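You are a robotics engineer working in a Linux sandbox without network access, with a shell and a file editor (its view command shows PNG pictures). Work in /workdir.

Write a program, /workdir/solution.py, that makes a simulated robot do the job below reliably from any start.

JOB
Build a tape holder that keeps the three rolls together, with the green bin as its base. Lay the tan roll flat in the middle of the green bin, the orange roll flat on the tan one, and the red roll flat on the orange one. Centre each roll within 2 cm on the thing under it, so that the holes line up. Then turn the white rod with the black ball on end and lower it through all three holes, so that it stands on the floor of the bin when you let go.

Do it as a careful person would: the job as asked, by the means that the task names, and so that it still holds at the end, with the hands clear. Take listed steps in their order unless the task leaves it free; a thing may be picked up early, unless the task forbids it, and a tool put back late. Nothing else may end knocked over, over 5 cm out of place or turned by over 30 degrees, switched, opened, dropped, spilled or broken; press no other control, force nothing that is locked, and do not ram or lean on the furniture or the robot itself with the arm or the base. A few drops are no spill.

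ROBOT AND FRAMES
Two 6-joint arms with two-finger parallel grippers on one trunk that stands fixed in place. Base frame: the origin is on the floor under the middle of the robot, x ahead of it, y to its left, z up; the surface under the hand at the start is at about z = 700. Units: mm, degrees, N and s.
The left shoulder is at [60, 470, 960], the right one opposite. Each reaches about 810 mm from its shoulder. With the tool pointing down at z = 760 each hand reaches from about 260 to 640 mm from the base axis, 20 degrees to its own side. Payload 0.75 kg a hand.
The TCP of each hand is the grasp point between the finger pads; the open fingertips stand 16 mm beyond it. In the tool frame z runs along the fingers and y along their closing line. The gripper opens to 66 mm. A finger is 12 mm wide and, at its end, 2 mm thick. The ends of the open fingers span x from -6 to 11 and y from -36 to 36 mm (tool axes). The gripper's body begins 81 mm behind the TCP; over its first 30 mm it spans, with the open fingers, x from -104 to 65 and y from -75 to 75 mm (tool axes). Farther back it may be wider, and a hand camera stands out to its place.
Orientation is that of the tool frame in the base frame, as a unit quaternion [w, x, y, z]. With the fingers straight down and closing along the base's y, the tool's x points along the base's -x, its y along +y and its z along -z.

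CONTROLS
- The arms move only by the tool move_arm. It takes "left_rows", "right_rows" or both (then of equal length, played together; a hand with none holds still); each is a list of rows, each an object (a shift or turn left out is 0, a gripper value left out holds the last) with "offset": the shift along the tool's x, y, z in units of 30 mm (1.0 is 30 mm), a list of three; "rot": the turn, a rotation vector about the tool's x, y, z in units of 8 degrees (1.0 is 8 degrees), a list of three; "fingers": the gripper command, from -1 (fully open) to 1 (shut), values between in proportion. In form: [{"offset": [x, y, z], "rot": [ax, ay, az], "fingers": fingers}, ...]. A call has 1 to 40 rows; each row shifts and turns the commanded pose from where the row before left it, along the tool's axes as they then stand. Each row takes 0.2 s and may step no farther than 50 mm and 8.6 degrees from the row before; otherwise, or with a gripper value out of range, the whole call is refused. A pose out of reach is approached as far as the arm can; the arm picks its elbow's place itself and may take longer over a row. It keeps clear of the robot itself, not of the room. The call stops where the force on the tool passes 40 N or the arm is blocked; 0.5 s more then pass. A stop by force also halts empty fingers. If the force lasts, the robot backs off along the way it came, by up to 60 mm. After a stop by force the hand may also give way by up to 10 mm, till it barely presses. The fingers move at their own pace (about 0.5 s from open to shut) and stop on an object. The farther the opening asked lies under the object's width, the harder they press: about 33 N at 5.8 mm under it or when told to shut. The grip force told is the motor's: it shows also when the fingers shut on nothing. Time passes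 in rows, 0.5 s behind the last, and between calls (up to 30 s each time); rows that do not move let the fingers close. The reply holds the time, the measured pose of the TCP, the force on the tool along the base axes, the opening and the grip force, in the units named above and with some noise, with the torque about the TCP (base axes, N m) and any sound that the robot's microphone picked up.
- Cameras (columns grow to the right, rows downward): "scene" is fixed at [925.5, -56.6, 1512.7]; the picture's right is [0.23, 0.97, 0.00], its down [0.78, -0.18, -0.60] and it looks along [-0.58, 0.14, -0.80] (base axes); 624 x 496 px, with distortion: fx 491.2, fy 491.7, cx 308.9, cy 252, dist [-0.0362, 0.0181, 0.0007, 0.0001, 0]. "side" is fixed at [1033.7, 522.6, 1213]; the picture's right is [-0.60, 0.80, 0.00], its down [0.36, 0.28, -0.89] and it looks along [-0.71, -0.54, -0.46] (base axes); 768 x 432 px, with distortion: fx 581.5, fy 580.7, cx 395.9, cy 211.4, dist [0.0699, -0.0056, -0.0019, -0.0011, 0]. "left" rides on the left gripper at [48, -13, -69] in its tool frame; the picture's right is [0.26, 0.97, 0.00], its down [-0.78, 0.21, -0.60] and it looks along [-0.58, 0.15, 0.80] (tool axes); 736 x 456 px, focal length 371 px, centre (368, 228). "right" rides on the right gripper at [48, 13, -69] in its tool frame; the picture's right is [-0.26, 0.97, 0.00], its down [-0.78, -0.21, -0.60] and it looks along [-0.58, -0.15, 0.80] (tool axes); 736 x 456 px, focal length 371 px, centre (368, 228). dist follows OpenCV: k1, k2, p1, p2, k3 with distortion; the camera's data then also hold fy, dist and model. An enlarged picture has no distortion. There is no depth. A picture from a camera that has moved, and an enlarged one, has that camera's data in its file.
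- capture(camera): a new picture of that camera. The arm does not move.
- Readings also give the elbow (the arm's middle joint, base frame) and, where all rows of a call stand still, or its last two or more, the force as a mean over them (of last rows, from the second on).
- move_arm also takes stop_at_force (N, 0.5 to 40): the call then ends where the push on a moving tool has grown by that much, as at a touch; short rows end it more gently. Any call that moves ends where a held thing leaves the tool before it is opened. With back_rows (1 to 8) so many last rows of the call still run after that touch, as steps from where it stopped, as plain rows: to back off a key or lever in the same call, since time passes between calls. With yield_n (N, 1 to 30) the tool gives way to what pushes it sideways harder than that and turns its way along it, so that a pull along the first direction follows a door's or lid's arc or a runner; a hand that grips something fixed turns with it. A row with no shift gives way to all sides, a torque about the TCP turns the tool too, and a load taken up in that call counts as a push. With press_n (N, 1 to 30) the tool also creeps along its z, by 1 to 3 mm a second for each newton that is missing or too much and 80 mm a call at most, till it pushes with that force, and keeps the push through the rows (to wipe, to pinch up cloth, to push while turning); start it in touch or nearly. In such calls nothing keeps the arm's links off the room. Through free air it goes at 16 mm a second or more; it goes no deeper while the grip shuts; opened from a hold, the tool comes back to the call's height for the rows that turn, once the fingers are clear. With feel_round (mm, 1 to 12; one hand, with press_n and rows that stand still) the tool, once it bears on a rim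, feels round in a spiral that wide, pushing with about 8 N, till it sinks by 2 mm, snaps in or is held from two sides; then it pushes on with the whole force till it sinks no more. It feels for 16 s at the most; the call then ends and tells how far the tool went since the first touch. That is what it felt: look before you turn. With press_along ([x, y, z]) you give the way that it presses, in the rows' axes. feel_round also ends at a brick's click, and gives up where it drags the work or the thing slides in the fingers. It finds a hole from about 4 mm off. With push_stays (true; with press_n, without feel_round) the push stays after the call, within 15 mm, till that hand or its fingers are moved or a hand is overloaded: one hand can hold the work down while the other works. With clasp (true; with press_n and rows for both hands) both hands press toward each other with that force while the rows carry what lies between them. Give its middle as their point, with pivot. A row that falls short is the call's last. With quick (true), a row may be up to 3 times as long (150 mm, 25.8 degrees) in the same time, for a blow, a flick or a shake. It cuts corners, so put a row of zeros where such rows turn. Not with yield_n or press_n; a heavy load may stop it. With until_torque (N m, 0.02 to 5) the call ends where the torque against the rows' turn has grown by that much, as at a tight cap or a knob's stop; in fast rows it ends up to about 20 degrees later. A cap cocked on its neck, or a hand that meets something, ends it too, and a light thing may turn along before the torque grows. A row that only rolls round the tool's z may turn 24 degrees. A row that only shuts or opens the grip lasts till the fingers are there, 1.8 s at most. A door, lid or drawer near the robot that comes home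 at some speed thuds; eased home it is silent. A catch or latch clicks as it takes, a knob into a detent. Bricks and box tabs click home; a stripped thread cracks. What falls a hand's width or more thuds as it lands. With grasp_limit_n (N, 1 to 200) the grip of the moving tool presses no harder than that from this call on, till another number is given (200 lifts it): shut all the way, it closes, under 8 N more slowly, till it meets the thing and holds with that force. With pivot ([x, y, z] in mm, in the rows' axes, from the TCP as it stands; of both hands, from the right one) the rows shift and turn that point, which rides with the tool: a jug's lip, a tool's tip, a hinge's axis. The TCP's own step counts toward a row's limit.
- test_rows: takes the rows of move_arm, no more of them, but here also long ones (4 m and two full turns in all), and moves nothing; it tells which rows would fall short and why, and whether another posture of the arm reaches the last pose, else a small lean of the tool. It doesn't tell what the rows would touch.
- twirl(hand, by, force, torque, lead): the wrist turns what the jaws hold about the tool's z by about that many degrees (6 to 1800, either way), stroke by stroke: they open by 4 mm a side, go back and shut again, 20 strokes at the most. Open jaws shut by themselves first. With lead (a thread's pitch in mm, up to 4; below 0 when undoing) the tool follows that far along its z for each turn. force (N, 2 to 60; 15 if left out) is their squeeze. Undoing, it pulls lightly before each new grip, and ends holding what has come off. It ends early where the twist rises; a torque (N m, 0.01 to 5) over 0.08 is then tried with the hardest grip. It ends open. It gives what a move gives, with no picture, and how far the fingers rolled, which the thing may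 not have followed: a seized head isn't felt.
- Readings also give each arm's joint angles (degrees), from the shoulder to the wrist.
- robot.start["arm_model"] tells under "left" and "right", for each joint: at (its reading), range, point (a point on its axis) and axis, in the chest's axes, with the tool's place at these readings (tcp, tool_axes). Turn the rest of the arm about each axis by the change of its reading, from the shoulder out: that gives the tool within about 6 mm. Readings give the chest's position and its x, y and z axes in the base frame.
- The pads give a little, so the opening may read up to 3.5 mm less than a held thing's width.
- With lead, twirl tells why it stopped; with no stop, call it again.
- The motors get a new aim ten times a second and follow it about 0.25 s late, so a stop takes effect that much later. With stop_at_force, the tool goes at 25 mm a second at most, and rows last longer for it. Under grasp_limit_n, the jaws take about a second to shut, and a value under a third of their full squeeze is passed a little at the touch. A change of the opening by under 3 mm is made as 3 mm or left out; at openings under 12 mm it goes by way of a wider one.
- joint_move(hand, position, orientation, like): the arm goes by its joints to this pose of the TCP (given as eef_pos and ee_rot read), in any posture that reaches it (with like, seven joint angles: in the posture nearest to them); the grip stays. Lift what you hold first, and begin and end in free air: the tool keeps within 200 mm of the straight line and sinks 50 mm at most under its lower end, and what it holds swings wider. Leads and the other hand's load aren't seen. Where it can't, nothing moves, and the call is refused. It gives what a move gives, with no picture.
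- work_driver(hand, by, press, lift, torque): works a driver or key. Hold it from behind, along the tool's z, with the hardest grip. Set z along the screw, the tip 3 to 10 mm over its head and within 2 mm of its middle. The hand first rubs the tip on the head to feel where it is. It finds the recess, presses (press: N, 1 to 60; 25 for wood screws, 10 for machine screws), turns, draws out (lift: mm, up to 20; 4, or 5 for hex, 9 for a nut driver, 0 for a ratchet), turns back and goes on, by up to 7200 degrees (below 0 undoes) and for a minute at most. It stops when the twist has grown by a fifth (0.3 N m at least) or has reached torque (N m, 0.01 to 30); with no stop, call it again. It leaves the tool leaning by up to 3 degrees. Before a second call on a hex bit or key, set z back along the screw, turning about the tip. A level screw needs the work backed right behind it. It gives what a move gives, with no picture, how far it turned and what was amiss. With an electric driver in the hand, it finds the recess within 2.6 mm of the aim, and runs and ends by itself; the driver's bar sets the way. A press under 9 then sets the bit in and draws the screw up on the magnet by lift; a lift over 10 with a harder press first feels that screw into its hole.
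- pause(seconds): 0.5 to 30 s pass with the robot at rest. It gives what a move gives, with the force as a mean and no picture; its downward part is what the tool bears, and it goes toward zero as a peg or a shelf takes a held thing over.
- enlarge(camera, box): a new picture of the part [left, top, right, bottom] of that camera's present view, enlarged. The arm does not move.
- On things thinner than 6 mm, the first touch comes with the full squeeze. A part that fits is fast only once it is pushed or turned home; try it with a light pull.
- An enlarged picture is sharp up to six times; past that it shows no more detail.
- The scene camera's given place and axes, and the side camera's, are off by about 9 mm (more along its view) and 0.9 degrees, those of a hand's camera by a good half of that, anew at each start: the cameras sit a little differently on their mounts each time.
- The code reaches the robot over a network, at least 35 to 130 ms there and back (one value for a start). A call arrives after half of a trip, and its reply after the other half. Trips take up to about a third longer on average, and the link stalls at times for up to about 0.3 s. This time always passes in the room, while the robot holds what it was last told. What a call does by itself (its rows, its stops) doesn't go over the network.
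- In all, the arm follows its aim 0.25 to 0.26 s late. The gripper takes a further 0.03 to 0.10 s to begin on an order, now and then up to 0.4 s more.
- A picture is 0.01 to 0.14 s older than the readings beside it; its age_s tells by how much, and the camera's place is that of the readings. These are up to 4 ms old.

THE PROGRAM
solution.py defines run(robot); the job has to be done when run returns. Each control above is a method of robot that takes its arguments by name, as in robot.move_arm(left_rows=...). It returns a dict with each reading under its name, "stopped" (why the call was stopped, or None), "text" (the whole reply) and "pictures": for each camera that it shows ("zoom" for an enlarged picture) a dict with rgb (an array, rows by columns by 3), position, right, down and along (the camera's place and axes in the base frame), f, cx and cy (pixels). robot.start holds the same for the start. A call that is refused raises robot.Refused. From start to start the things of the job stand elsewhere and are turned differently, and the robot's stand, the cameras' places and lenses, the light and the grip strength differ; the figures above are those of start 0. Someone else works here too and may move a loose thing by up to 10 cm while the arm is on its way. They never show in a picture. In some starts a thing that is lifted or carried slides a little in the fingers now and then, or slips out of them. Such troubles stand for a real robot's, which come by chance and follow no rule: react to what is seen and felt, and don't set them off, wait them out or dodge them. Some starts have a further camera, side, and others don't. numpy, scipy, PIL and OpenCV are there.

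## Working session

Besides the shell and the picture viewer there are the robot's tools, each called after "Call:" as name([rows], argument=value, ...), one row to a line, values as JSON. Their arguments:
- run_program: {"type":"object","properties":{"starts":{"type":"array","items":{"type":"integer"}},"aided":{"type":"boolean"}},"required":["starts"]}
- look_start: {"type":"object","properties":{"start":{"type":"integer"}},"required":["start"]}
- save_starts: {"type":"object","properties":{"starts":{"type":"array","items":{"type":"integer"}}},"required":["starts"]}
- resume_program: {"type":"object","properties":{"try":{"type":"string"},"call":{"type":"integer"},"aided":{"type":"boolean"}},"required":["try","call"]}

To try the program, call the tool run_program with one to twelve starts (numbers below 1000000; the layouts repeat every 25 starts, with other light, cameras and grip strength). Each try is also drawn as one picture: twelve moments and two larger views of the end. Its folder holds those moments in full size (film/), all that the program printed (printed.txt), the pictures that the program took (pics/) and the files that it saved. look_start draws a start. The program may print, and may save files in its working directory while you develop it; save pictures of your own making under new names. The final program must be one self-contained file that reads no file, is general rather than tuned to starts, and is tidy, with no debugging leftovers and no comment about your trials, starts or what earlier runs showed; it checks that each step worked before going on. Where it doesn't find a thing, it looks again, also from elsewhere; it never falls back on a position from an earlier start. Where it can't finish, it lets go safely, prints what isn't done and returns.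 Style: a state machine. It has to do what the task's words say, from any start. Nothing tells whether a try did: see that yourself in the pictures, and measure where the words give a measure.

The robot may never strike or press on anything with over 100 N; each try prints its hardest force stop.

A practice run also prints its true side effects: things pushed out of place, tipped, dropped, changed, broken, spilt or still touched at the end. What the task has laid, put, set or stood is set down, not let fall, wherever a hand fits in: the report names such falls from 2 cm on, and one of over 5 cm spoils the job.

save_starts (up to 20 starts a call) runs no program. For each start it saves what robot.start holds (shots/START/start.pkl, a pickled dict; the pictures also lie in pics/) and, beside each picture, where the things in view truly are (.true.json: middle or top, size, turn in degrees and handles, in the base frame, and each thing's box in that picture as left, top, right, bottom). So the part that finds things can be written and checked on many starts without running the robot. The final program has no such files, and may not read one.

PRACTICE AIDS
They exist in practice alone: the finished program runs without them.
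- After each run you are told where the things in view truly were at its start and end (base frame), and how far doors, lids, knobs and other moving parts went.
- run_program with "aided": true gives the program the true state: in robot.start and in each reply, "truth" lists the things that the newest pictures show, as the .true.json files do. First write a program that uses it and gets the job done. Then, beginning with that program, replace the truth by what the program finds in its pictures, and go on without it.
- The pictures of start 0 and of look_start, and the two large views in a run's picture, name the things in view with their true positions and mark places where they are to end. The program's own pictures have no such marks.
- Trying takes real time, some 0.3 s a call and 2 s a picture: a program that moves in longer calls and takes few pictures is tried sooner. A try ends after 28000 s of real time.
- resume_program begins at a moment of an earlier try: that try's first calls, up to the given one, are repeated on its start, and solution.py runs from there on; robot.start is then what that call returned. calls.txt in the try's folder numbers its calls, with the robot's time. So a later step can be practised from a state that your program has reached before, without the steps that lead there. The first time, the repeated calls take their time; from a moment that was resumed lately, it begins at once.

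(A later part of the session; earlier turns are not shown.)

```bash
cd /workdir && cat src/f_chain.py src/g_arm.py src/h_world.py
```

```text
# ---------------------------------------------------------------- arm kinematics

class Chain:
    """One arm's joints: swing, shoulder, elbow, forearm roll, wrist bend and wrist roll."""

    UPPER, OFFSET, FOREARM, HAND = 300.0, 59.55, 300.0, 199.8

    def __init__(self, start, hand):
        model = start["arm_model"][hand]
        self.shoulder = np.array(start["chest position"]) + model["point"][1]
        self.low, self.high = np.delete(model["range"], 2, axis=0).T  # The third of the seven is fixed.

    def links(self, joints):
        """The elbow, the wrist and the tool's pose."""
        axes = about_z(joints[0]) @ about_y(joints[1])
        elbow = self.shoulder + axes @ [self.OFFSET, 0, self.UPPER]
        axes = axes @ about_y(joints[2])
        wrist = elbow + axes[:, 2] * self.FOREARM
        axes = axes @ about_z(joints[3]) @ about_y(joints[4]) @ about_z(joints[5])
        return elbow, wrist, pose(wrist + axes[:, 2] * self.HAND, axes)

    def forward(self, joints):
        return self.links(joints)[2]

    def solve(self, tool):
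        """The joint angles, elbow up and wrist bent forward, and how much reach is to spare."""
        arm = tool[:3, 3] - tool[:3, 2] * self.HAND - self.shoulder
        upper, span = np.hypot(self.UPPER, self.OFFSET), np.linalg.norm(arm)
        spare = upper + self.FOREARM - span
        bend = np.arccos(np.clip((span ** 2 - upper ** 2 - self.FOREARM ** 2) / (2 * upper * self.FOREARM), -1, 1))
        lift = np.arctan2(self.FOREARM * np.sin(bend), upper + self.FOREARM * np.cos(bend))
        kink = np.arctan2(self.OFFSET, self.UPPER)
        swing = bearing(arm)
        shoulder = np.degrees(np.arctan2(np.hypot(arm[0], arm[1]), arm[2]) - lift - kink)
        elbow = np.degrees(bend + kink)
        rest = (about_z(swing) @ about_y(shoulder + elbow)).T @ tool[:3, :3]
        roll = bearing(rest[:, 2])
        wrist = np.degrees(np.arccos(np.clip(rest[2, 2], -1, 1)))
        spin = bearing(((about_z(roll) @ about_y(wrist)).T @ rest)[:, 0])
        return np.array([swing, shoulder, elbow, roll, wrist, spin]), spare

    def jacobian(self, joints):
        """Shift and turn of the tool for one degree of each joint."""
        here = self.forward(joints)
        return np.array([difference(self.forward(joints + 0.01 * step), here) / 0.01 for step in np.eye(6)]).T


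# ---------------------------------------------------------------- moving an arm

class Trouble(Exception):
    """A step has not gone as it should."""


class Arm:
    """One arm. `tool` is where its tool truly is, as far as the pictures have told."""

    OPEN = 66.0
    AT_REST = np.array([0.0, 1, 1, 0, 0, 0])
    AS_LENGTHS = np.array([1, 1, 1, 3, 3, 3.0])

    def __init__(self, robot, hand):
        self.robot, self.hand = robot, hand
        self.chain = Chain(robot.start, hand)
        self.offsets, self.remainder, self.sighted = np.zeros(6), np.zeros(6), False
        self.slack, self.opening = self.AT_REST, self.OPEN
        self.read(robot.start)
        picture = robot.start["pictures"][hand]
        self.gains = colour_balance(picture["rgb"])
        mount = Body(inverse(self.tool) @ camera_pose(picture))
        sight = View(picture, mount, self.gains), Fingers(self.width)
        Fit([sight], {mount: [3.5, 3.5, 3.5, 0.3, 0.3, 0.3]}, (12, 6, 3, 1.5))
        self.mount = mount.pose

    def read(self, reply):
        axes = Rotation.from_quat(np.roll(reply[self.hand + "_ee_rot"], -1)).as_matrix()
        self.joints = self.chain.solve(pose(reply[self.hand + "_eef_pos"], axes))[0]
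        self.width = reply[self.hand + "_width"]

    @property
    def tool(self):
        return moved(self.chain.forward(self.joints + self.offsets), self.remainder[:3], self.remainder[3:])

    def view(self):
        picture = self.robot.capture(camera=self.hand)["pictures"][self.hand]
        self.gains = colour_balance(picture["rgb"], self.gains)
        return View(picture, Body(self.tool), self.gains, self.mount)

    def learn(self, tool):
        """Takes the tool's pose as a picture shows it, and puts the difference down to the joints."""
        joints = self.joints + self.offsets
        slopes = self.chain.jacobian(joints) * self.AS_LENGTHS[:, None]
        error = difference(tool, self.chain.forward(joints)) * self.AS_LENGTHS
        self.offsets = self.offsets + np.linalg.solve(slopes.T @ slopes + np.eye(6), slopes.T @ error)
        self.remainder = difference(tool, self.chain.forward(self.joints + self.offsets))
        self.sighted = True

    def solve(self, tool):
        """The joint readings at which the tool is in this pose, and the reach to spare."""
        joints, spare = self.chain.solve(moved(tool, -self.remainder[:3], -self.remainder[3:]))
        return joints - self.offsets, spare

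    def ease(self, tool):
        """How far the pose is from the arm's limits and from a straight wrist; below 0 it won't do."""
        joints, spare = self.solve(tool)
        room = np.minimum(joints - self.chain.low, self.chain.high - joints) - [10, 1.5, 5, 75, 10, 15]
        return min(spare - 10, 2 * (joints[4] - 14), *(room * [2, 5, 2, 2, 2, 2]))

    def coordinates(self, tool):
        """Distance and bearing from the shoulder, height, spin of the wrist and lean of the fingers."""
        place = tool[:3, 3] - self.chain.shoulder
        upright = turn_onto(tool[:3, 2], -UP) @ tool[:3, :3]
        roll = self.solve(tool)[0][5]
        spin = roll + wrap(bearing(place) - bearing(-upright[:, 0]) - roll)
        return np.r_[np.hypot(*place[:2]), bearing(place), place[2], spin, turn_vector(upright.T @ tool[:3, :3])]

    def pose_at(self, coordinates):
        distance, swing, height, spin = coordinates[:4]
        return pose(self.chain.shoulder + distance * heading(swing) + height * UP,
                    about_z(swing - spin) @ DOWN @ turn(coordinates[4:]))

    def between(self, start, end, step):
        """Poses after `start` up to `end`, on an arc about the shoulder and at most `step` apart."""
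        a, b = self.coordinates(start), self.coordinates(end)
        change = abs(b - a)
        length = np.linalg.norm([change[0], np.radians(change[1]) * max(a[0], b[0]), change[2]])
        angle = abs(b[1] - a[1] - b[3] + a[3]) + np.linalg.norm(change[4:])
        count = int(np.ceil(max(length / step, 4 * angle / step, 1)))
        return [self.pose_at(a + (b - a) * (i + 1) / count) for i in range(count)]

    def command(self, joints):
        """The pose to ask for so that the joints, which drag by their friction, come to these angles."""
        reach = apart(self.chain.links(joints)[1], self.chain.shoulder)
        drag = np.array([0.13, 1.04 + 0.0016 * (reach - 450), 0.36, 0.13, 0.15, 0.17])
        return self.chain.forward(joints + [0, -0.25 - drag[1], -0.45, 0, 0.1, 0] + drag * self.slack)

    def go(self, *tools, step=24.0):
        """Moves the tool through the poses, by about `step` mm a row."""
        joints, commands = self.joints, [self.command(self.joints)]
        for start, end, following in zip((self.tool, *tools), tools, (*tools[1:], tools[-1])):
            for tool in self.between(start, end, step):
                aim, spare = self.solve(tool)
                self.slack = np.clip(self.slack + (aim - joints) / 0.06, -1, 1)
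                last, command = commands[-1], self.command(aim)
                size = difference(command, last)
                bend = abs(aim[2] - joints[2]) / (2 + max(spare, 0) / 10)  # A stretched elbow has to go slowly.
                count = int(np.ceil(max(np.linalg.norm(size[:3]) / 40, np.linalg.norm(size[3:]) / 8, bend, 1)))
                commands += [blend(last, command, (i + 1) / count) for i in range(count)]
                joints = aim
            if angle_between(end[:3, 3] - start[:3, 3], following[:3, 3] - end[:3, 3]) > 50:
                commands.append(commands[-1])  # The arm trails: it is let catch up at corners and at the end.
        steps = [inverse(a) @ b for a, b in zip(commands, commands[1:])]
        rows = [{"offset": (s[:3, 3] / 30).tolist(), "rot": (turn_vector(s[:3, :3]) / 8).tolist()} for s in steps]
        for first in range(0, len(rows), 40):
            self.play(rows[first:first + 40])

    def settle(self, tool, tolerance):
        """Nudges the tool till it is within the tolerance of the pose, and tells whether it is."""
        for _ in range(3):
            if self.miss(tool) > tolerance:
                self.go(tool)
        return self.miss(tool) <= tolerance

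    @property
    def empty(self):
        return self.width < 8

    def miss(self, tool):
        return np.linalg.norm(tool[:3, 3] - self.tool[:3, 3])

    def grip(self, opening, force=200.0):
        self.opening = min(opening, self.OPEN)
        self.play([{}], grasp_limit_n=force)

    def play(self, rows, **options):
        options[self.hand + "_rows"] = [dict(row, fingers=1 - 2 * self.opening / self.OPEN) for row in rows]
        reply = self.robot.move_arm(**options)
        self.read(reply)
        if reply["stopped"]:
            self.slack = self.AT_REST
            raise Trouble(f"the {self.hand} arm was {reply['stopped']}")

# ---------------------------------------------------------------- what the cameras have shown

class World:
    """The things of the job. One that is in a hand, or whose place isn't known, is not `found`."""

    CLUTTER_TOP = TABLE_Z + 72
    ZOOM_DOUBT = (3, 3, 3, 0.05, 0.05, 0.05)

    def __init__(self, robot):
        self.robot = robot
        self.bin, self.rod = Bin(), Rod()
        self.rolls = [Roll("tan", 48), Roll("orange", 50), Roll("red", 48)]
        self.order = [self.bin, *self.rolls, self.rod]
        self.views = {name: View(picture, Body(camera_pose(picture)), colour_balance(picture["rgb"]))
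                      for name, picture in robot.start["pictures"].items() if name not in HANDS}
        self.aligned = self.anchored = False
        self.surveyed = list(self.views.values())
        self.bare = self.tidy = np.full(GRID.shape[:2], 99.0)

    @property
    def things(self):
        return [thing for thing in self.order if thing.found]

    @property
    def holder(self):
        """The bin and what is in its place on it, from the bottom up."""
        return list(itertools.takewhile(self.in_place, self.order))

    @property
    def wanted(self):
        """The first thing that isn't in its place yet, if any."""
        return next((thing for thing in self.order if not self.in_place(thing)), None)

    def seat(self, thing):
        """Where the thing's middle belongs, given the things that go under it."""
        under = self.order[1:self.order.index(thing)]
        middle = np.mean([other.position for other in under or [self.bin]], axis=0)
        height = Rod.HALF if thing is self.rod else thing.rest + sum(2 * roll.rest for roll in under)
        return np.r_[middle[:2], TABLE_Z + Bin.FLOOR_Z + height]

    def in_place(self, thing):
        """Whether the thing is seen where it belongs, and was set down there rather than dropped."""
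        if thing is self.bin or not thing.found:
            return thing.found
        if not thing.laid:
            return False
        seat = self.seat(thing)
        if thing is self.rod:
            return thing.tilt > 65 and apart(thing.position, seat) < 25 and abs(thing.position[2] - seat[2]) < 10
        under = self.order[self.order.index(thing) - 1]
        return apart(thing.position, under.position) < 14 and thing.lies_on(seat[2] - thing.rest)

    def blocker(self, thing):
        """A later thing that has come to lie in the holder or on this thing, if any."""
        for other in self.order[:self.order.index(thing):-1]:
            if other.found and other.position[2] > TABLE_Z + other.rest + 5:
                if apart(other.position, self.bin.position) < 110 or thing.distance(other.points).min() < 12:
                    return other
        return None

    def settle(self, thing):
        """A thing that seems to lie flat on the table or on its seat is taken to do so exactly."""
        bases = [TABLE_Z]
        if thing in self.rolls and apart(thing.position, self.bin.position) < 40:
            bases.append(self.seat(thing)[2] - thing.rest)
        for base in bases:
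            if thing.lies_on(base):
                thing.level(base)

    def room(self, points, ignore=None):
        """How far the points keep from the things."""
        return min([thing.distance(points).min() for thing in self.things if thing is not ignore], default=999.0)

    def clutter_room(self, points):
        """How far the points keep from whatever else is on the table."""
        return np.maximum(self.lookup(self.tidy, points), points[:, 2] - self.CLUTTER_TOP).min()

    def clearance(self, points):
        return min(self.room(points), self.clutter_room(points), points[:, 2].min() - TABLE_Z)

    @staticmethod
    def lookup(chart, points):
        cells = np.clip(np.round((points[:, :2] - GRID[0, 0]) / CELL), 0, np.array(chart.shape) - 1)
        return chart[tuple(cells.astype(int).T)]

    # The fixed cameras

    def wide_views(self):
        for name, view in self.views.items():
            self.views[name] = View(self.robot.capture(camera=name)["pictures"][name], view.body, view.gains)
        return list(self.views.values())

    def close_views(self, points):
        """Enlarged pictures of the points, from those of the fixed cameras that take them in."""
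        views = []
        for name, view in self.views.items():
            if view.shows(points).mean() > 0.5:
                pixels = view.project(points)
                box = np.r_[np.maximum(pixels.min(0) - 18, 0), np.minimum(pixels.max(0) + 18, view.size)]
                picture = self.robot.enlarge(camera=name, box=box.astype(int).tolist())["pictures"]["zoom"]
                views.append(View(picture, Body(view.body.pose), view.gains))
        return views

    def survey(self):
        """Takes a thorough look at everything; the arms are out of the way."""
        count = len(self.order) + 1
        while len(self.holder) < count:  # A thing that has left the holder has uncovered another.
            count = len(self.holder)
            for thing in self.refresh(self.check_holder(), thorough=True):
                thing.found = False
        self.surveyed = list(self.views.values())
        self.chart_table()

    def check_holder(self):
        """Looks closely at the holder, also for a next thing that is missing. Gives what is seen on it."""
        holder, wanted = self.holder, self.wanted
        missing = wanted is not None and not wanted.found and wanted is not self.bin
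        if len(holder) + missing < 2:
            return []
        close = self.close_views(np.r_[self.bin.points, self.bin.points + 60 * (len(holder) - 1) * UP])
        fit = self.adjust(close, {zoom.body: self.ZOOM_DOUBT for zoom in close}, (6, 3, 1.5), holder, shift=2.0)
        seen = [thing for thing in holder[1:] if fit.witnesses(thing)]
        if missing:
            seat, shifts = self.seat(wanted), [np.zeros(3), *(20 * circle(6))]
            if wanted is self.rod:
                guesses = [pose(seat + s / 2, turn_onto(Rod.AXIS, 2 * Rod.HALF * UP + s)) for s in shifts]
            else:
                guesses = [pose(seat + s) for s in shifts]
            wanted.found = best_fit(wanted, close, guesses, self.things, [15, 15, 5, 8, 8, 8]) > 0.6
            self.settle(wanted)
            seen += [wanted] * wanted.found
        return seen

    def refresh(self, skipped=(), thorough=False):
        """Looks for the things with the fixed cameras. Gives those that they don't show."""
        views, holder = self.wide_views(), self.holder
        if not self.aligned:
            self.align(*views)
        skipped = [*skipped, *[roll for roll in self.rolls if roll in holder][:-1]]
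        unseen = [thing for thing in self.order
                  if thing not in skipped and not self.locate(thing, views, thorough and thing.handled)]
        cameras = {view.body: [3, 3, 3, 0.3, 0.3, 0.3] for view in views}
        self.adjust(views, cameras, (4, 2), [thing for thing in self.things if thing not in unseen + skipped])
        return unseen

    def align(self, first, *others):
        """Shifts the other fixed cameras so that they see the things where the first one does."""
        for thing in self.order:
            self.locate(thing, [first])
        for view in others:
            shifts = []
            for thing in self.things:
                known = thing.pose
                near = [guess for guess in likely_poses(thing, view) if apart(guess[:3, 3], known[:3, 3]) < 70]
                if best_fit(thing, [view], near, self.things):
                    shifts.append(known[:3, 3] - thing.position)
                thing.pose = known
            if shifts:
                view.body.pose = moved(view.body.pose, np.median(shifts, axis=0))
        self.adjust([first, *others], {view.body: [8, 8, 8, 0.7, 0.7, 0.7] for view in (first, *others)}, (14, 8, 4, 2))
        self.aligned = len(self.things) > 1

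    def locate(self, thing, views, thorough=False, within=np.inf):
        """Finds the thing in the pictures, where it was or elsewhere, and tells whether they show it."""
        before, riders = thing.pose, self.holder[1:] if thing is self.bin else []
        share = thing.found and best_fit(thing, views, [before], self.things, reaches=(8, 4, 2))
        if share < 0.65 or apart(thing.position, before[:3, 3]) > 4:
            guesses = [guess for view in views for guess in likely_poses(thing, view)
                       if apart(guess[:3, 3], before[:3, 3]) < within and not self.under_bin(thing, guess)]
            share = best_fit(thing, views, [before] * thing.found + guesses, self.things)
        if thorough and thing.tilts and share < 0.72:
            share = self.locate_askew(thing, views, share)
        if share:
            thing.found = True
            self.settle(thing)
        if apart(thing.position, before[:3, 3]) > 6:
            for rider in riders:
                rider.pose = thing.pose @ inverse(before) @ rider.pose
        return share > 0

    def under_bin(self, thing, place):
        """Whether that place on the table is taken by the bin."""
        return (thing is not self.bin and self.bin.found
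                and np.all(abs(to_local(self.bin.pose, place[:3, 3])[:2]) < Bin.BODY))

    def locate_askew(self, thing, views, share):
        """Tries the poses that a fall may leave a thing in, and keeps one that beats the share clearly."""
        flat, guesses = thing.pose, [thing.pose] * (share > 0)
        for view, height, askew in itertools.product(views, (0, 55, 110), (False, True)):
            guesses += likely_poses(thing, view, TABLE_Z + height, 4 if askew else 1, askew)
        better = best_fit(thing, views, guesses, self.things, [30, 30, 30, 20, 20, 20])
        lowest = thing.points[:, 2].min() - TABLE_Z
        if better > max(share + 0.12, 0.45) and lowest > -25 and (thing.tilt > 8 or lowest > 25 or not share):
            return better
        thing.pose = flat
        return share

    def adjust(self, views, free, reaches, things=None, shift=5.0):
        """Fits the things and the `free` bodies together."""
        things = self.things if things is None else things
        free = {**{thing: doubt_of(thing, shift, shift / 2) for thing in things}, **free}
        return Fit(list(itertools.product(views, things)), free, reaches, {*self.things, *things})

    def chart_table(self):
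        """Charts how far each cell is from where the table isn't seen bare, and from clutter."""
        bare, area = np.zeros((2, *GRID.shape[:2]), bool)
        for view in self.surveyed:
            eye, behind = view.camera[:3, 3], np.zeros(GRID.shape[:2], np.uint8)
            for thing in self.things:
                cast = eye + (thing.points - eye) * ((TABLE_Z - eye[2]) / (thing.points[:, 2:] - eye[2]))
                cells = ((cast[:, :2] - GRID[0, 0]) / CELL).astype(np.int32)[:, ::-1]
                cv2.fillConvexPoly(behind, cv2.convexHull(cells.copy()), 1)
            outline = table_area(view) > 0
            bare |= outline & (from_above(view, "table", TABLE_Z) > 0.5)
            area |= outline & (cv2.dilate(behind, np.ones((7, 7))) == 0)
        clutter = cv2.morphologyEx((area & ~bare).astype(np.uint8), cv2.MORPH_OPEN, np.ones((5, 5)))
        bare = cv2.morphologyEx(bare.astype(np.uint8), cv2.MORPH_CLOSE, np.ones((3, 3)))
        self.bare = CELL * cv2.distanceTransform(bare, cv2.DIST_L2, 3)
        self.tidy = CELL * np.minimum(cv2.distanceTransform(1 - clutter, cv2.DIST_L2, 3), 25)

    # The hands' cameras

    def take_bearings(self, arm, target):
        """Learns from a picture of the target, and of what is near it, where the hand truly is."""
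        view, believed = arm.view(), arm.tool
        leeway = 25 if arm.sighted else 75
        guesses, best = [believed], None
        if not arm.sighted:
            base = target.position[2] - target.rest
            guesses += [moved(believed, target.position - p[:3, 3]) for p in likely_poses(target, view, base, 3)]
        for guess in guesses:
            view.body.pose = guess
            fit = Fit([(view, thing) for thing in self.things], {view.body: [10, 10, 8, 4, 4, 4]},
                      (10, 5, 2.5) if arm.sighted else (25, 12, 6, 3), self.things)
            if apart(view.body.position, believed[:3, 3]) < leeway and (best is None or fit.merit() > best[0]):
                best = fit.merit(), view.body.pose
        view.body.pose = best[1] if best else believed
        if not self.locate(target, [view], within=leeway) or not best:
            arm.sighted = False
            raise Trouble(f"the {arm.hand} hand's camera doesn't show the {target.name} where it was")
        self.adjust([view], {view.body: [5, 5, 5, 2, 2, 2]}, (3, 1.5), shift=2.0)
        if not self.anchored:  # The arm tells the hand's place better than the fixed cameras do.
            shift, self.anchored = (believed[:3, 3] - view.body.position) * [1, 1, 0], True
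            for body in (view.body, *self.things, *(fixed.body for fixed in self.views.values())):
                body.pose = moved(body.pose, shift)
            self.chart_table()
        arm.learn(view.body.pose)

    def look_for(self, thing, arm):
        """Looks for the thing with the fixed cameras and then with the hand's. Tells whether it is found."""
        if self.locate(thing, self.wide_views(), thorough=True):
            return True
        view = arm.view()
        Fit([(view, other) for other in self.things], {view.body: [8, 8, 8, 4, 4, 4]}, (30, 15, 8, 4), self.things)
        return self.locate(thing, [view], thorough=True)

    @staticmethod
    def measure(arm, thing, guesses):
        """Sees how the thing sits in the fingers, from guesses in the tool's frame. Gives that and the picture."""
        view, options = arm.view(), []
        view.body.pose = np.eye(4)
        for thing.pose in guesses:
            fit = Fit([(view, thing)], {thing: [6, 2, 8, 4, 8, 4]}, (10, 6, 3, 1.5))
            if fit.witnesses(thing, share=0.4):
                change = difference(thing.pose, guesses[0]) * [0.2, 0.2, 0.2, 0.4, 0.4, 0.4]
                options.append((fit.merit() - np.linalg.norm(change), thing.pose))
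        held = max(options, key=lambda option: option[0])[1] if options else guesses[0]
        view.body.pose, thing.pose = arm.tool, arm.tool @ held
        if not options:
            raise Trouble(f"the {thing.name} isn't seen in the fingers")
        return held, view

    def relate(self, arm, thing, guesses):
        """Sees how the held thing sits in the fingers and where it is among the others. Gives the former."""
        view = self.measure(arm, thing, guesses)[1]
        near = [other for other in self.things if apart(other.position, thing.position) < 120]
        close = self.close_views(np.vstack([other.points for other in (thing, *near)]))
        free = {thing: [10, 10, 8, 6, 6, 6], view.body: [6, 6, 4, 1.5, 1.5, 1.5],
                **{zoom.body: self.ZOOM_DOUBT for zoom in close}}
        views, things = [view, *close], [*self.things, thing]
        fit = self.adjust(views, free, (14, 8, 4, 2, 1.5), things, shift=2.0)
        if close and not set(close) & set(fit.witnesses(thing)):  # The hand may be farther off than thought.
            merit, wider = fit.merit(), self.adjust(views, free, (30, 14, 8, 4, 2, 1.5), things, shift=2.0)
            if wider.merit() > merit + 10:
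                fit = wider
            else:
                wider.undo()
        if near and not any(fit.witnesses(other, share=0.35) for other in near):
            raise Trouble(f"what is under the {thing.name} isn't seen where it was")
        arm.learn(view.body.pose)
        return inverse(view.body.pose) @ thing.pose

    def inspect(self, arm, thing):
        """Takes a close look at a thing that the hand has just let go."""
        view, close = arm.view(), self.close_views(thing.points)
        free = {thing: [6] * 6, view.body: [3, 3, 2, 1, 1, 1], **{zoom.body: self.ZOOM_DOUBT for zoom in close}}
        thing.found = bool(self.adjust([view, *close], free, (12, 6, 3, 1.5), shift=2.0).witnesses(thing))
        self.settle(thing)
```

```bash
cd /workdir && cat src/i_plan.py
```

```text
# ---------------------------------------------------------------- planning a move

Grip = collections.namedtuple("Grip", "opening least most force")
WALL = Grip(opening=44, least=13, most=23, force=200)  # A roll by its wall, one finger in the hole.
FACES = Grip(opening=66, least=42, most=53, force=200)  # A roll that stands on edge.
TUBE = Grip(opening=38, least=20, most=29, force=200)
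BALL = Grip(opening=56, least=33, most=44, force=10)  # So light that the rod pivots and comes to hang.
PAD = np.array([3.0, 0, 0])  # The middle between the finger pads, in the tool frame.
FINGERTIP = 16.0
LEANS = (0, 10, -10, 20, -20, 25, -25, 30, -30, 36, -36, 42, -42)
MOST_LAG = 22.0  # How far off plumb the fingers' friction may keep the hanging rod.
TIGHTEST = -8.0  # The least ease with which a move is carried through once the thing is in the hand.
TOPPLING = 42.0  # A roll that stood on edge is let go at this tilt, from which it sinks flat.
HAND_BODY = np.array([*itertools.product(np.linspace(-104, 65, 6), np.linspace(-75, 75, 5), (-81, -111)),
                      *itertools.product((30, 70), (-35, 0, 35), (-50,)),
                      *itertools.product((-50, 50), (-50, 50), (-150, -200))], float)
# The two lower rolls have little play in the bin. Each goes in tilted, nudges one long wall with
# its low side and then comes level: height over its seat, shift toward that wall, and tilt.
INTO_THE_BIN = {
    "tan roll": ((74, 0, 8), (53, 0, 8), (51, 8, 8), (36, 5, 5), (22, 2.5, 0), (-1, 2.5, 0)),
    "orange roll": ((30, 0, 8), (7, 0, 8), (6.5, 8, 8), (2.5, 4.5, 3), (-1.5, 3, 0)),
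}


@functools.cache
def finger_points(opening):
    tip, root = np.array([FINGERTIP, -1.3, 8.5, 1.5]), np.array([-55, -19, 22, 23])
    return np.array([(x, side * (opening / 2 + y), z) for z, back, front, thickness in np.linspace(tip, root, 9)
                     for x, y in ((back, thickness), (front, thickness), (PAD[0], 0)) for side in (-1, 1)])


def wall_grasps(roll, most_lean):
    """For each way of holding the wall, the tool's poses round the ring, in the roll's frame."""
    face = np.eye(3) if roll.axis[2] > 0 else DOWN
    for side, lean in itertools.product((90, -90), LEANS):
        if abs(lean) <= most_lean:
            half = max(33 - 0.57 * abs(lean), 13) / 2  # Leaning fingers wedge in the ring if they go deep.
            first = (pose([roll.WALL_MIDDLE, 0, roll.rest - half], about_z(side) @ DOWN @ about_y(lean))
                     @ pose(-PAD - UP * (FINGERTIP - half / np.cos(np.radians(lean)))))
            yield [pose(axes=face @ about_z(angle)) @ first for angle in range(0, 360, 15)]


def face_grasps(roll):
    """The tool's poses across the two faces of a roll on edge, in the roll's frame."""
    for side in (90, -90):
        first = pose([roll.WALL_MIDDLE, 0, 0], about_y(-90) @ about_z(side)) @ pose(-PAD)
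        yield [pose(axes=about_z(angle)) @ first for angle in range(0, 360, 10)]


def rod_grasps(rod, grip):
    """The tool's poses at the ball or across the middle of the tube, in the rod's frame."""
    middle, sways = (rod.point(rod.BALL_X), (0, 8, -8)) if grip is BALL else (rod.position, (0, 12, -12, 24, -24))
    for yaw, lean in itertools.product(range(0, 360, 30 if rod.tilt > 78 else 180), LEANS):
        attitudes = {sway: about_z(bearing(rod.axis) + yaw) @ DOWN @ turn([sway, 0, 0]) @ about_y(lean)
                     for sway in sways}
        yield [inverse(rod.pose) @ pose(middle, axes) @ pose(-PAD - UP * (2 + abs(sway) / 4))
               for sway, axes in attitudes.items()]


class Move:
    """One arm's taking of one thing, to put it in the holder or, if `spot` is a pose, on the table there."""

    def __init__(self, world, arm, thing, grip, grasp, least_ease):
        self.world, self.arm, self.thing, self.grip, self.grasp = world, arm, thing, grip, grasp
        self.held, self.hanging, self.spot = inverse(grasp), grip is BALL, None
        self.opening = 30 if grip is WALL and world.under_bin(thing, thing.pose) else grip.opening
        self.yaw, self.side, self.setbacks, self.least_ease = 0.0, 1, 0, least_ease

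    @property
    def into_bin(self):
        return self.spot is None and self.thing.name in INTO_THE_BIN

    def guesses(self):
        """How the thing may sit in the fingers by now: as last seen, or turned and slid in them."""
        if self.grip is BALL:
            turns = itertools.product((0, 12, -12), (0, 12, -12, 25, -25), [0])
            return [pose(axes=turn(vector)) @ self.held for vector in turns]
        slides = itertools.product((0, 10, 20, 30), (0, 15, -15, 30, -30, 50, -50))
        return [self.held] + [pose(z * UP, about_y(angle)) @ inverse(self.grasp) for z, angle in slides]

    def rate(self, tools, opening):
        """How well the arm takes the poses and the hand fits in at the last of them."""
        ease = 30.0
        for tool in reversed(tools):
            ease = min(ease, self.arm.ease(tool))
            if ease < self.least_ease:
                return -np.inf
        fingers, body = to_world(tools[-1], finger_points(opening)), to_world(tools[-1], HAND_BODY)
        room = min(self.world.room(fingers, self.thing) - 2, self.world.room(body) - 8, body[:, 2].min() - TABLE_Z - 12)
        if room < min(self.least_ease, 0) / 6 or fingers[:, 2].min() < TABLE_Z + 2.5:
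            return -np.inf
        tidy = self.world.clutter_room(np.r_[fingers, body])
        lean = angle_between(tools[-1][:3, 2], -UP)
        awkward = 0.3 * lean + (0.025 if self.grip is WALL else 0.008) * lean ** 2
        return ease + 1.5 * min(room, 15) + 2 * min(tidy, 15) - awkward

    # Taking it

    @property
    def pick(self):
        return self.thing.pose @ self.grasp

    def way_up(self):
        """The tool's poses as it lifts the thing. The rod's ball rises on an arc, toward the foot if need be."""
        pick, rod = self.pick, self.thing
        if not self.hanging:
            return [raised(pick, 35)]
        under = [other.points[:, 2].max() for other in self.world.things
                 if other is not rod and apart(other.position, rod.position) < 0.7 * other.radius]
        rise = max(max(under, default=TABLE_Z) + Rod.HALF + Rod.BALL_X + 30 - pick[2, 3], 35)
        tops = {pull: moved(pick, rise * UP - pull * rod.axis * [1, 1, 0]) for pull in (0, 80, 160)}
        pull = max(tops, key=lambda pull: min(self.arm.ease(tops[pull]), 22))
        return [moved(pick, rise * np.sin(a) * UP - pull * (1 - np.cos(a)) * rod.axis * [1, 1, 0])
                for a in np.radians((15, 35, 60, 90))]

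    def rate_pick(self):
        pick = self.pick
        if pick[2, 2] > -0.5 or self.arm.ease(pick) < self.least_ease:
            return -np.inf
        in_sight = self.grip is BALL and self.held[0, 0] > 0  # The camera looks toward the tool's -x.
        return self.rate([backed(pick, 90), self.way_up()[-1], pick], self.opening) + 12 * in_sight

    # Turning the rod on end

    @property
    def hang(self):
        """The angle between the fingers and the rod."""
        return np.degrees(np.arctan2(self.held[0, 0], -self.held[2, 0]))

    def hung(self, tool, lag):
        """The rod's pose once it has swung in the fingers till it is no more than `lag` off plumb."""
        rod = tool @ self.held
        swing = turn(unit(np.cross(rod[:3, 0], UP)) * max(angle_between(rod[:3, 0], UP) - lag, 0))
        ball = to_world(rod, Rod.BALL_X * Rod.AXIS)
        return pose(ball, swing) @ moved(rod, -ball)

    def best_hang(self):
        """The merit of the best angle between the fingers and the rod for putting it down, and that angle."""
        trial, hangs, merits = copy.copy(self), np.arange(-6, 73, 6), []
        for hang in hangs:
            axes = about_y(90 - hang)
            trial.held = pose(PAD + 2 * UP - Rod.BALL_X * axes[:, 0], axes)
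            merits.append(max(trial.rate_drop() for trial.yaw, trial.side in trial.turns()))
        return max((min(merits[i - 2:i + 2]), hangs[i]) for i in range(2, len(hangs) - 1))

    def turning_place(self, hang):
        """An upright pose nearby from which the tool can lean well past `hang` with the rod hanging free."""
        arm, options = self.arm, []
        here = arm.coordinates(arm.tool)
        height = TABLE_Z + Rod.HALF + Rod.BALL_X + 40 - arm.chain.shoulder[2]
        for distance, swing, spin in itertools.product(
                range(340, 600, 50), here[1] + np.arange(-40, 41, 10), (-150, -120, -90, 90, 120, 150)):
            upright = arm.pose_at([distance, swing, height, spin, 0, 0, 0])
            tools = [upright @ pose(axes=about_y(hang + more)) for more in (-10, 10, MOST_LAG + 4)]
            ease = min(arm.ease(tool) for tool in tools)
            if ease > 0:
                room = min(self.world.clearance(np.r_[to_world(tool, HAND_BODY), self.load(tool)]) for tool in tools)
                bare = self.world.lookup(self.world.bare, upright[None, :3, 3])[0]
                detour = 0.05 * arm.miss(upright) + 0.03 * abs(spin - here[3]) - 0.1 * abs(spin)
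                options.append((min(ease, 20) + 2 * min(room, 34) + 0.3 * min(bare, 80) - detour, upright))
        if not options:
            raise Trouble(f"the {arm.hand} arm has no room to turn the rod")
        return max(options, key=lambda option: option[0])[1]

    # Putting it down

    @property
    def goal(self):
        """Where the thing's middle is to end."""
        if self.spot is None:
            return self.world.seat(self.thing)
        height = Rod.HALF if self.grip is BALL else self.thing.rest
        if self.grip is FACES:
            height = heading(TOPPLING) @ [height, Roll.OUTER - 1, 0]
        return np.r_[self.spot[:2, 3], TABLE_Z + height]

    @property
    def is_down(self):
        if self.grip is WALL:
            return self.thing.lies_on(self.goal[2] - self.thing.rest)
        return self.thing.position[2] < self.goal[2] + 7

    def holding(self, middle, yaw):
        """The tool's pose in which the thing is at `middle` and lies or stands as it is to."""
        axis = DOWN @ self.held[:3, :3] @ self.thing.AXIS
        aim = UP if self.grip is BALL else self.thing.flat_axis(axis)
        if self.grip is FACES:
            aim = heading(TOPPLING) @ [self.side * UP, unit(axis * [1, 1, 0]), np.zeros(3)]
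        axes = about_z(yaw) @ turn_onto(axis, aim) @ DOWN
        return pose(middle - axes @ self.held[:3, 3], axes)

    def way_down(self):
        """The tool's poses from over the goal down to it."""
        world, middle = self.world, self.goal
        if not self.into_bin:
            tool = self.holding(middle, self.yaw)
            heights = (164, 110, -4.5) if self.grip is BALL and self.spot is None else (30, 10, -1.5)
            return [raised(tool, height) for height in heights]
        tool = self.holding(middle, bearing(world.bin.pose[:3, 0]) + self.yaw)
        across = self.side * world.bin.pose[:3, 1]
        return [pose(middle + height * UP + shift * across, turn(tilt * np.cross(UP, across))) @ moved(tool, -middle)
                for height, shift, tilt in INTO_THE_BIN[self.thing.name]]

    def turns(self):
        """The yaws of the tool, and the sides to tilt to, with which the thing can be put down."""
        if self.into_bin:  # Two flats have to face the long walls, and the one in the fingers a short wall.
            return itertools.product((72, 108, 252, 288), (1, -1))
        if self.grip is TUBE:
            axis = self.holding(UP, 0)[:3, :3] @ self.held[:3, 0]
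            return [(bearing(self.spot[:3, 0]) - bearing(axis), 1)]
        return itertools.product(range(0, 360, 15), (1, -1) if self.grip is FACES else (1,))

    def rate_drop(self):
        way = self.way_down()
        eye = way[0] @ self.arm.mount
        holes_in_sight = self.grip is BALL and angle_between(eye[:3, 2], way[0][:3, 3] - 250 * UP - eye[:3, 3]) < 42
        return self.rate(way, self.grip.most) + 10 * holes_in_sight

    def choose_drop(self, start):
        """Settles on the best way to put the thing down, coming from the pose `start`. Gives its merit."""
        if self.hanging:
            return self.best_hang()[0]
        spin, options = self.arm.coordinates(start)[3], []
        for self.yaw, self.side in self.turns():
            merit = self.rate_drop()
            if merit > -np.inf:
                merit -= 0.06 * abs(self.arm.coordinates(self.way_down()[0])[3] - spin)
            options.append((merit, self.yaw, self.side))
        merit, self.yaw, self.side = max(options)
        return merit

    def load(self, tool):
        """Points on the thing while the tool holds it in that pose."""
        frames = [self.hung(tool, lag) for lag in (0, MOST_LAG)] if self.hanging else [tool @ self.held]
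        return np.vstack([to_world(frame, self.thing.hull) for frame in frames])


def route(world, arm, end, load=None):
    """A low way for the tool to a pose over `end` that keeps the hand and its load clear of everything."""
    start = arm.tool
    hand = np.r_[finger_points(round(max(arm.opening, arm.width))), HAND_BODY]

    def room(tool):
        return world.clearance(to_world(tool, hand) if load is None else np.r_[to_world(tool, hand), load(tool)])

    def height_range(tool):
        """The lowest and the highest good height over that pose. A stretched arm makes do with less room."""
        column = [raised(tool, lift) for lift in range(0, 260, 8)]
        column = [tool for tool in column if arm.ease(tool) > -10]
        for tools, enough, least in (([t for t in column if arm.solve(t)[1] > 22], 32, 14), (column, 14, 6)):
            low = next((tool for tool in tools if room(tool) >= enough), None)
            if low is None and tools:
                low = max(tools, key=lambda tool: round(room(tool)))
            if tools and room(low) > least:
                return low[2, 3], tools[-1][2, 3]
        return (tool[2, 3], tool[2, 3] + 30) if tool is start else None

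    first, last, options = arm.coordinates(start), arm.coordinates(end), []
    for lean, bulge in itertools.product((1, 0), (0, -60, 60, -130)):
        via = arm.pose_at((first + last) / 2 * [1, 1, 1, 1, lean, lean, lean] + bulge * np.eye(7)[0])
        tools = [start, *arm.between(start, via, 22), *arm.between(via, end, 22)]
        ranges = list(itertools.takewhile(lambda found: found is not None, map(height_range, tools)))
        if len(ranges) == len(tools):
            (floors, ceilings), steps = np.transpose(ranges), np.arange(len(tools))
            heights = np.minimum(np.max(floors - 14 * abs(steps - steps[:, None]), axis=1), ceilings)
            tools = [raised(tool, height - tool[2, 3]) for tool, height in zip(tools, heights)]
            strains = [max(25 - arm.solve(tool)[1], 0) for tool in tools]
            if max(strains) <= max(strains[0], strains[-1]) + 2:
                return tools
            options.append((max(strains), tools))
    if not options:
        raise Trouble(f"the {arm.hand} arm has no clear way to where it is to go")
    return min(options, key=lambda option: option[0])[1]


class Planner:
    """Chooses moves. It shuns the tool's poses in `failed`, from which earlier moves went wrong."""

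    def __init__(self, world, arms, failed):
        self.world, self.arms, self.failed = world, arms, failed
        self.drops, self.most_lean, self.least_ease = {}, 0, 0

    def choose(self, thing):
        """The next move that brings the thing toward its place.

        Upright fingers hold a roll best, but a stretched arm takes its own friction for a push.
        """
        blocker = self.world.blocker(thing)
        flat_enough = thing is self.world.rod or thing.tilt < (7 if thing.name in INTO_THE_BIN else 45)
        for self.most_lean, self.least_ease in ((20, 16), (30, 16), (30, 9), (42, 9), (42, 0)):
            if blocker:
                move = self.relay(blocker, onward=False)
            else:
                move = flat_enough and self.direct(thing)[1] or self.relay(thing)
            move = move or not flat_enough and self.relay(thing, onward=False)
            if move:
                move.least_ease -= 7  # It is kept even if a closer look shows it to be a little tighter.
                return move
        return None

    def kinds(self, thing, to_table):
        """Grips, each with a list of grasps that hold the thing alike."""
        if isinstance(thing, Rod):
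            grip = TUBE if to_table and thing.tilt < 45 else BALL
            return [(grip, grasps) for grasps in rod_grasps(thing, grip)]
        if thing.tilt > 45:
            return [(FACES, grasps) for grasps in face_grasps(thing)]
        return [(WALL, grasps) for grasps in wall_grasps(thing, self.most_lean)]

    def best_pick(self, arm, thing, grip, grasps):
        def merit(move):
            alike = sum(np.linalg.norm(difference(move.pick, tool)) < 30 for tool in self.failed)
            return move.rate_pick() - 20 * alike

        moves = [Move(self.world, arm, thing, grip, grasp, self.least_ease) for grasp in grasps]
        return max(((merit(move), move) for move in moves), key=lambda option: option[0])

    def direct(self, thing):
        """The best single move of the thing into the holder, with its merit."""
        best = -np.inf, None
        for arm, (kind, (grip, grasps)) in itertools.product(self.arms, enumerate(self.kinds(thing, False))):
            key = arm, self.least_ease, grip is BALL or (kind, self.most_lean)
            if self.drops.get(key, 0) > -np.inf:
                merit, move = self.best_pick(arm, thing, grip, grasps)
                if merit > -np.inf:
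                    if key not in self.drops:
                        self.drops[key] = move.choose_drop(move.pick)
                    best = max(best, (merit + self.drops[key], move), key=lambda option: option[0])
        return best

    def spots(self, thing):
        """Poses in which the thing would lie on bare table with room round it, the handiest first."""
        world, spots = self.world, []
        for place, yaw in itertools.product(GRID[::6, ::6].reshape(-1, 2), thing.yaws[::4]):
            spot = pose([*place, TABLE_Z + thing.rest], about_z(yaw))
            handle = to_world(spot, [Rod.BALL_X * (thing is world.rod), 0, 0])
            reach = min(apart(handle, arm.chain.shoulder) for arm in self.arms)
            if 260 < reach < 620 and world.lookup(world.bare, spot[None, :3, 3]) > 20:
                points = to_world(spot, thing.hull)
                if world.lookup(world.bare, points).min() > 10 and world.room(points, thing) > 24:
                    spots.append((apart(place, thing.position) + 0.5 * apart(handle, world.bin.position), spot))
        return [spot for _, spot in sorted(spots, key=lambda option: option[0])]

    def relay(self, thing, onward=True):
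        """A move of the thing to a spot on the table; if `onward`, to one from which it can go into the holder."""
        picks = [self.best_pick(arm, thing, *kind) for arm in self.arms for kind in self.kinds(thing, True)]
        picks = sorted((pick for pick in picks if pick[0] > -np.inf), key=lambda pick: -pick[0])[:10]
        here, options = thing.pose, []
        for spot in self.spots(thing)[:300] if picks else ():
            thing.pose = spot
            further = self.direct(thing)[0] if onward else 0.0
            thing.pose = here
            for merit, move in picks if further > -np.inf else ():
                move = copy.copy(move)
                move.spot = spot
                merit += further + move.choose_drop(move.pick)
                if merit > -np.inf:
                    options.append((merit, move))
            if len({id(move.spot) for _, move in options}) >= 8:
                break
        return max(options, key=lambda option: option[0], default=(-np.inf, None))[1]

    def divert(self, move):
        """Gives a move that is under way a spot on the table as its goal, and tells whether there is one."""
        spots = self.spots(move.thing)
        for move.least_ease, move.spot in itertools.product((16, 0), spots):
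            if move.choose_drop(move.arm.tool) > -np.inf:
                move.least_ease = TIGHTEST
                return True
        return False


def parking_pose(world, arm):
    """A pose near the shoulder in which the arm hides little of the table."""
    outward = np.sign(arm.chain.shoulder[1])
    table = np.array(list(itertools.product(range(320, 640, 75), range(-400, 401, 80), [TABLE_Z + 40])), float)

    def hiding(tool):
        elbow, wrist, _ = arm.chain.links(arm.solve(tool)[0])
        links = np.r_[np.linspace(elbow, wrist, 6), np.linspace(wrist, tool[:3, 3], 5)]
        total = 0.0
        for view in world.views.values():
            eye = view.camera[:3, 3]
            off = np.linalg.norm(np.cross(unit(table - eye)[:, None], links - eye), axis=-1).min(1)
            total += np.exp(-(off / 110) ** 2).sum()
        return total + 0.01 * abs(arm.coordinates(tool)[1])

    return min((arm.pose_at([270, outward * swing, 40, 0, 0, 0, 0]) for swing in (-5, 20, 45, 70)), key=hiding)


def lookouts(arm):
    """Poses from which the hand's camera takes in the table."""
    inward = -np.sign(arm.chain.shoulder[1])
    return [arm.pose_at([300, inward * swing, 20, 0, 0, 0, 0]) for swing in (20, 55)]
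```

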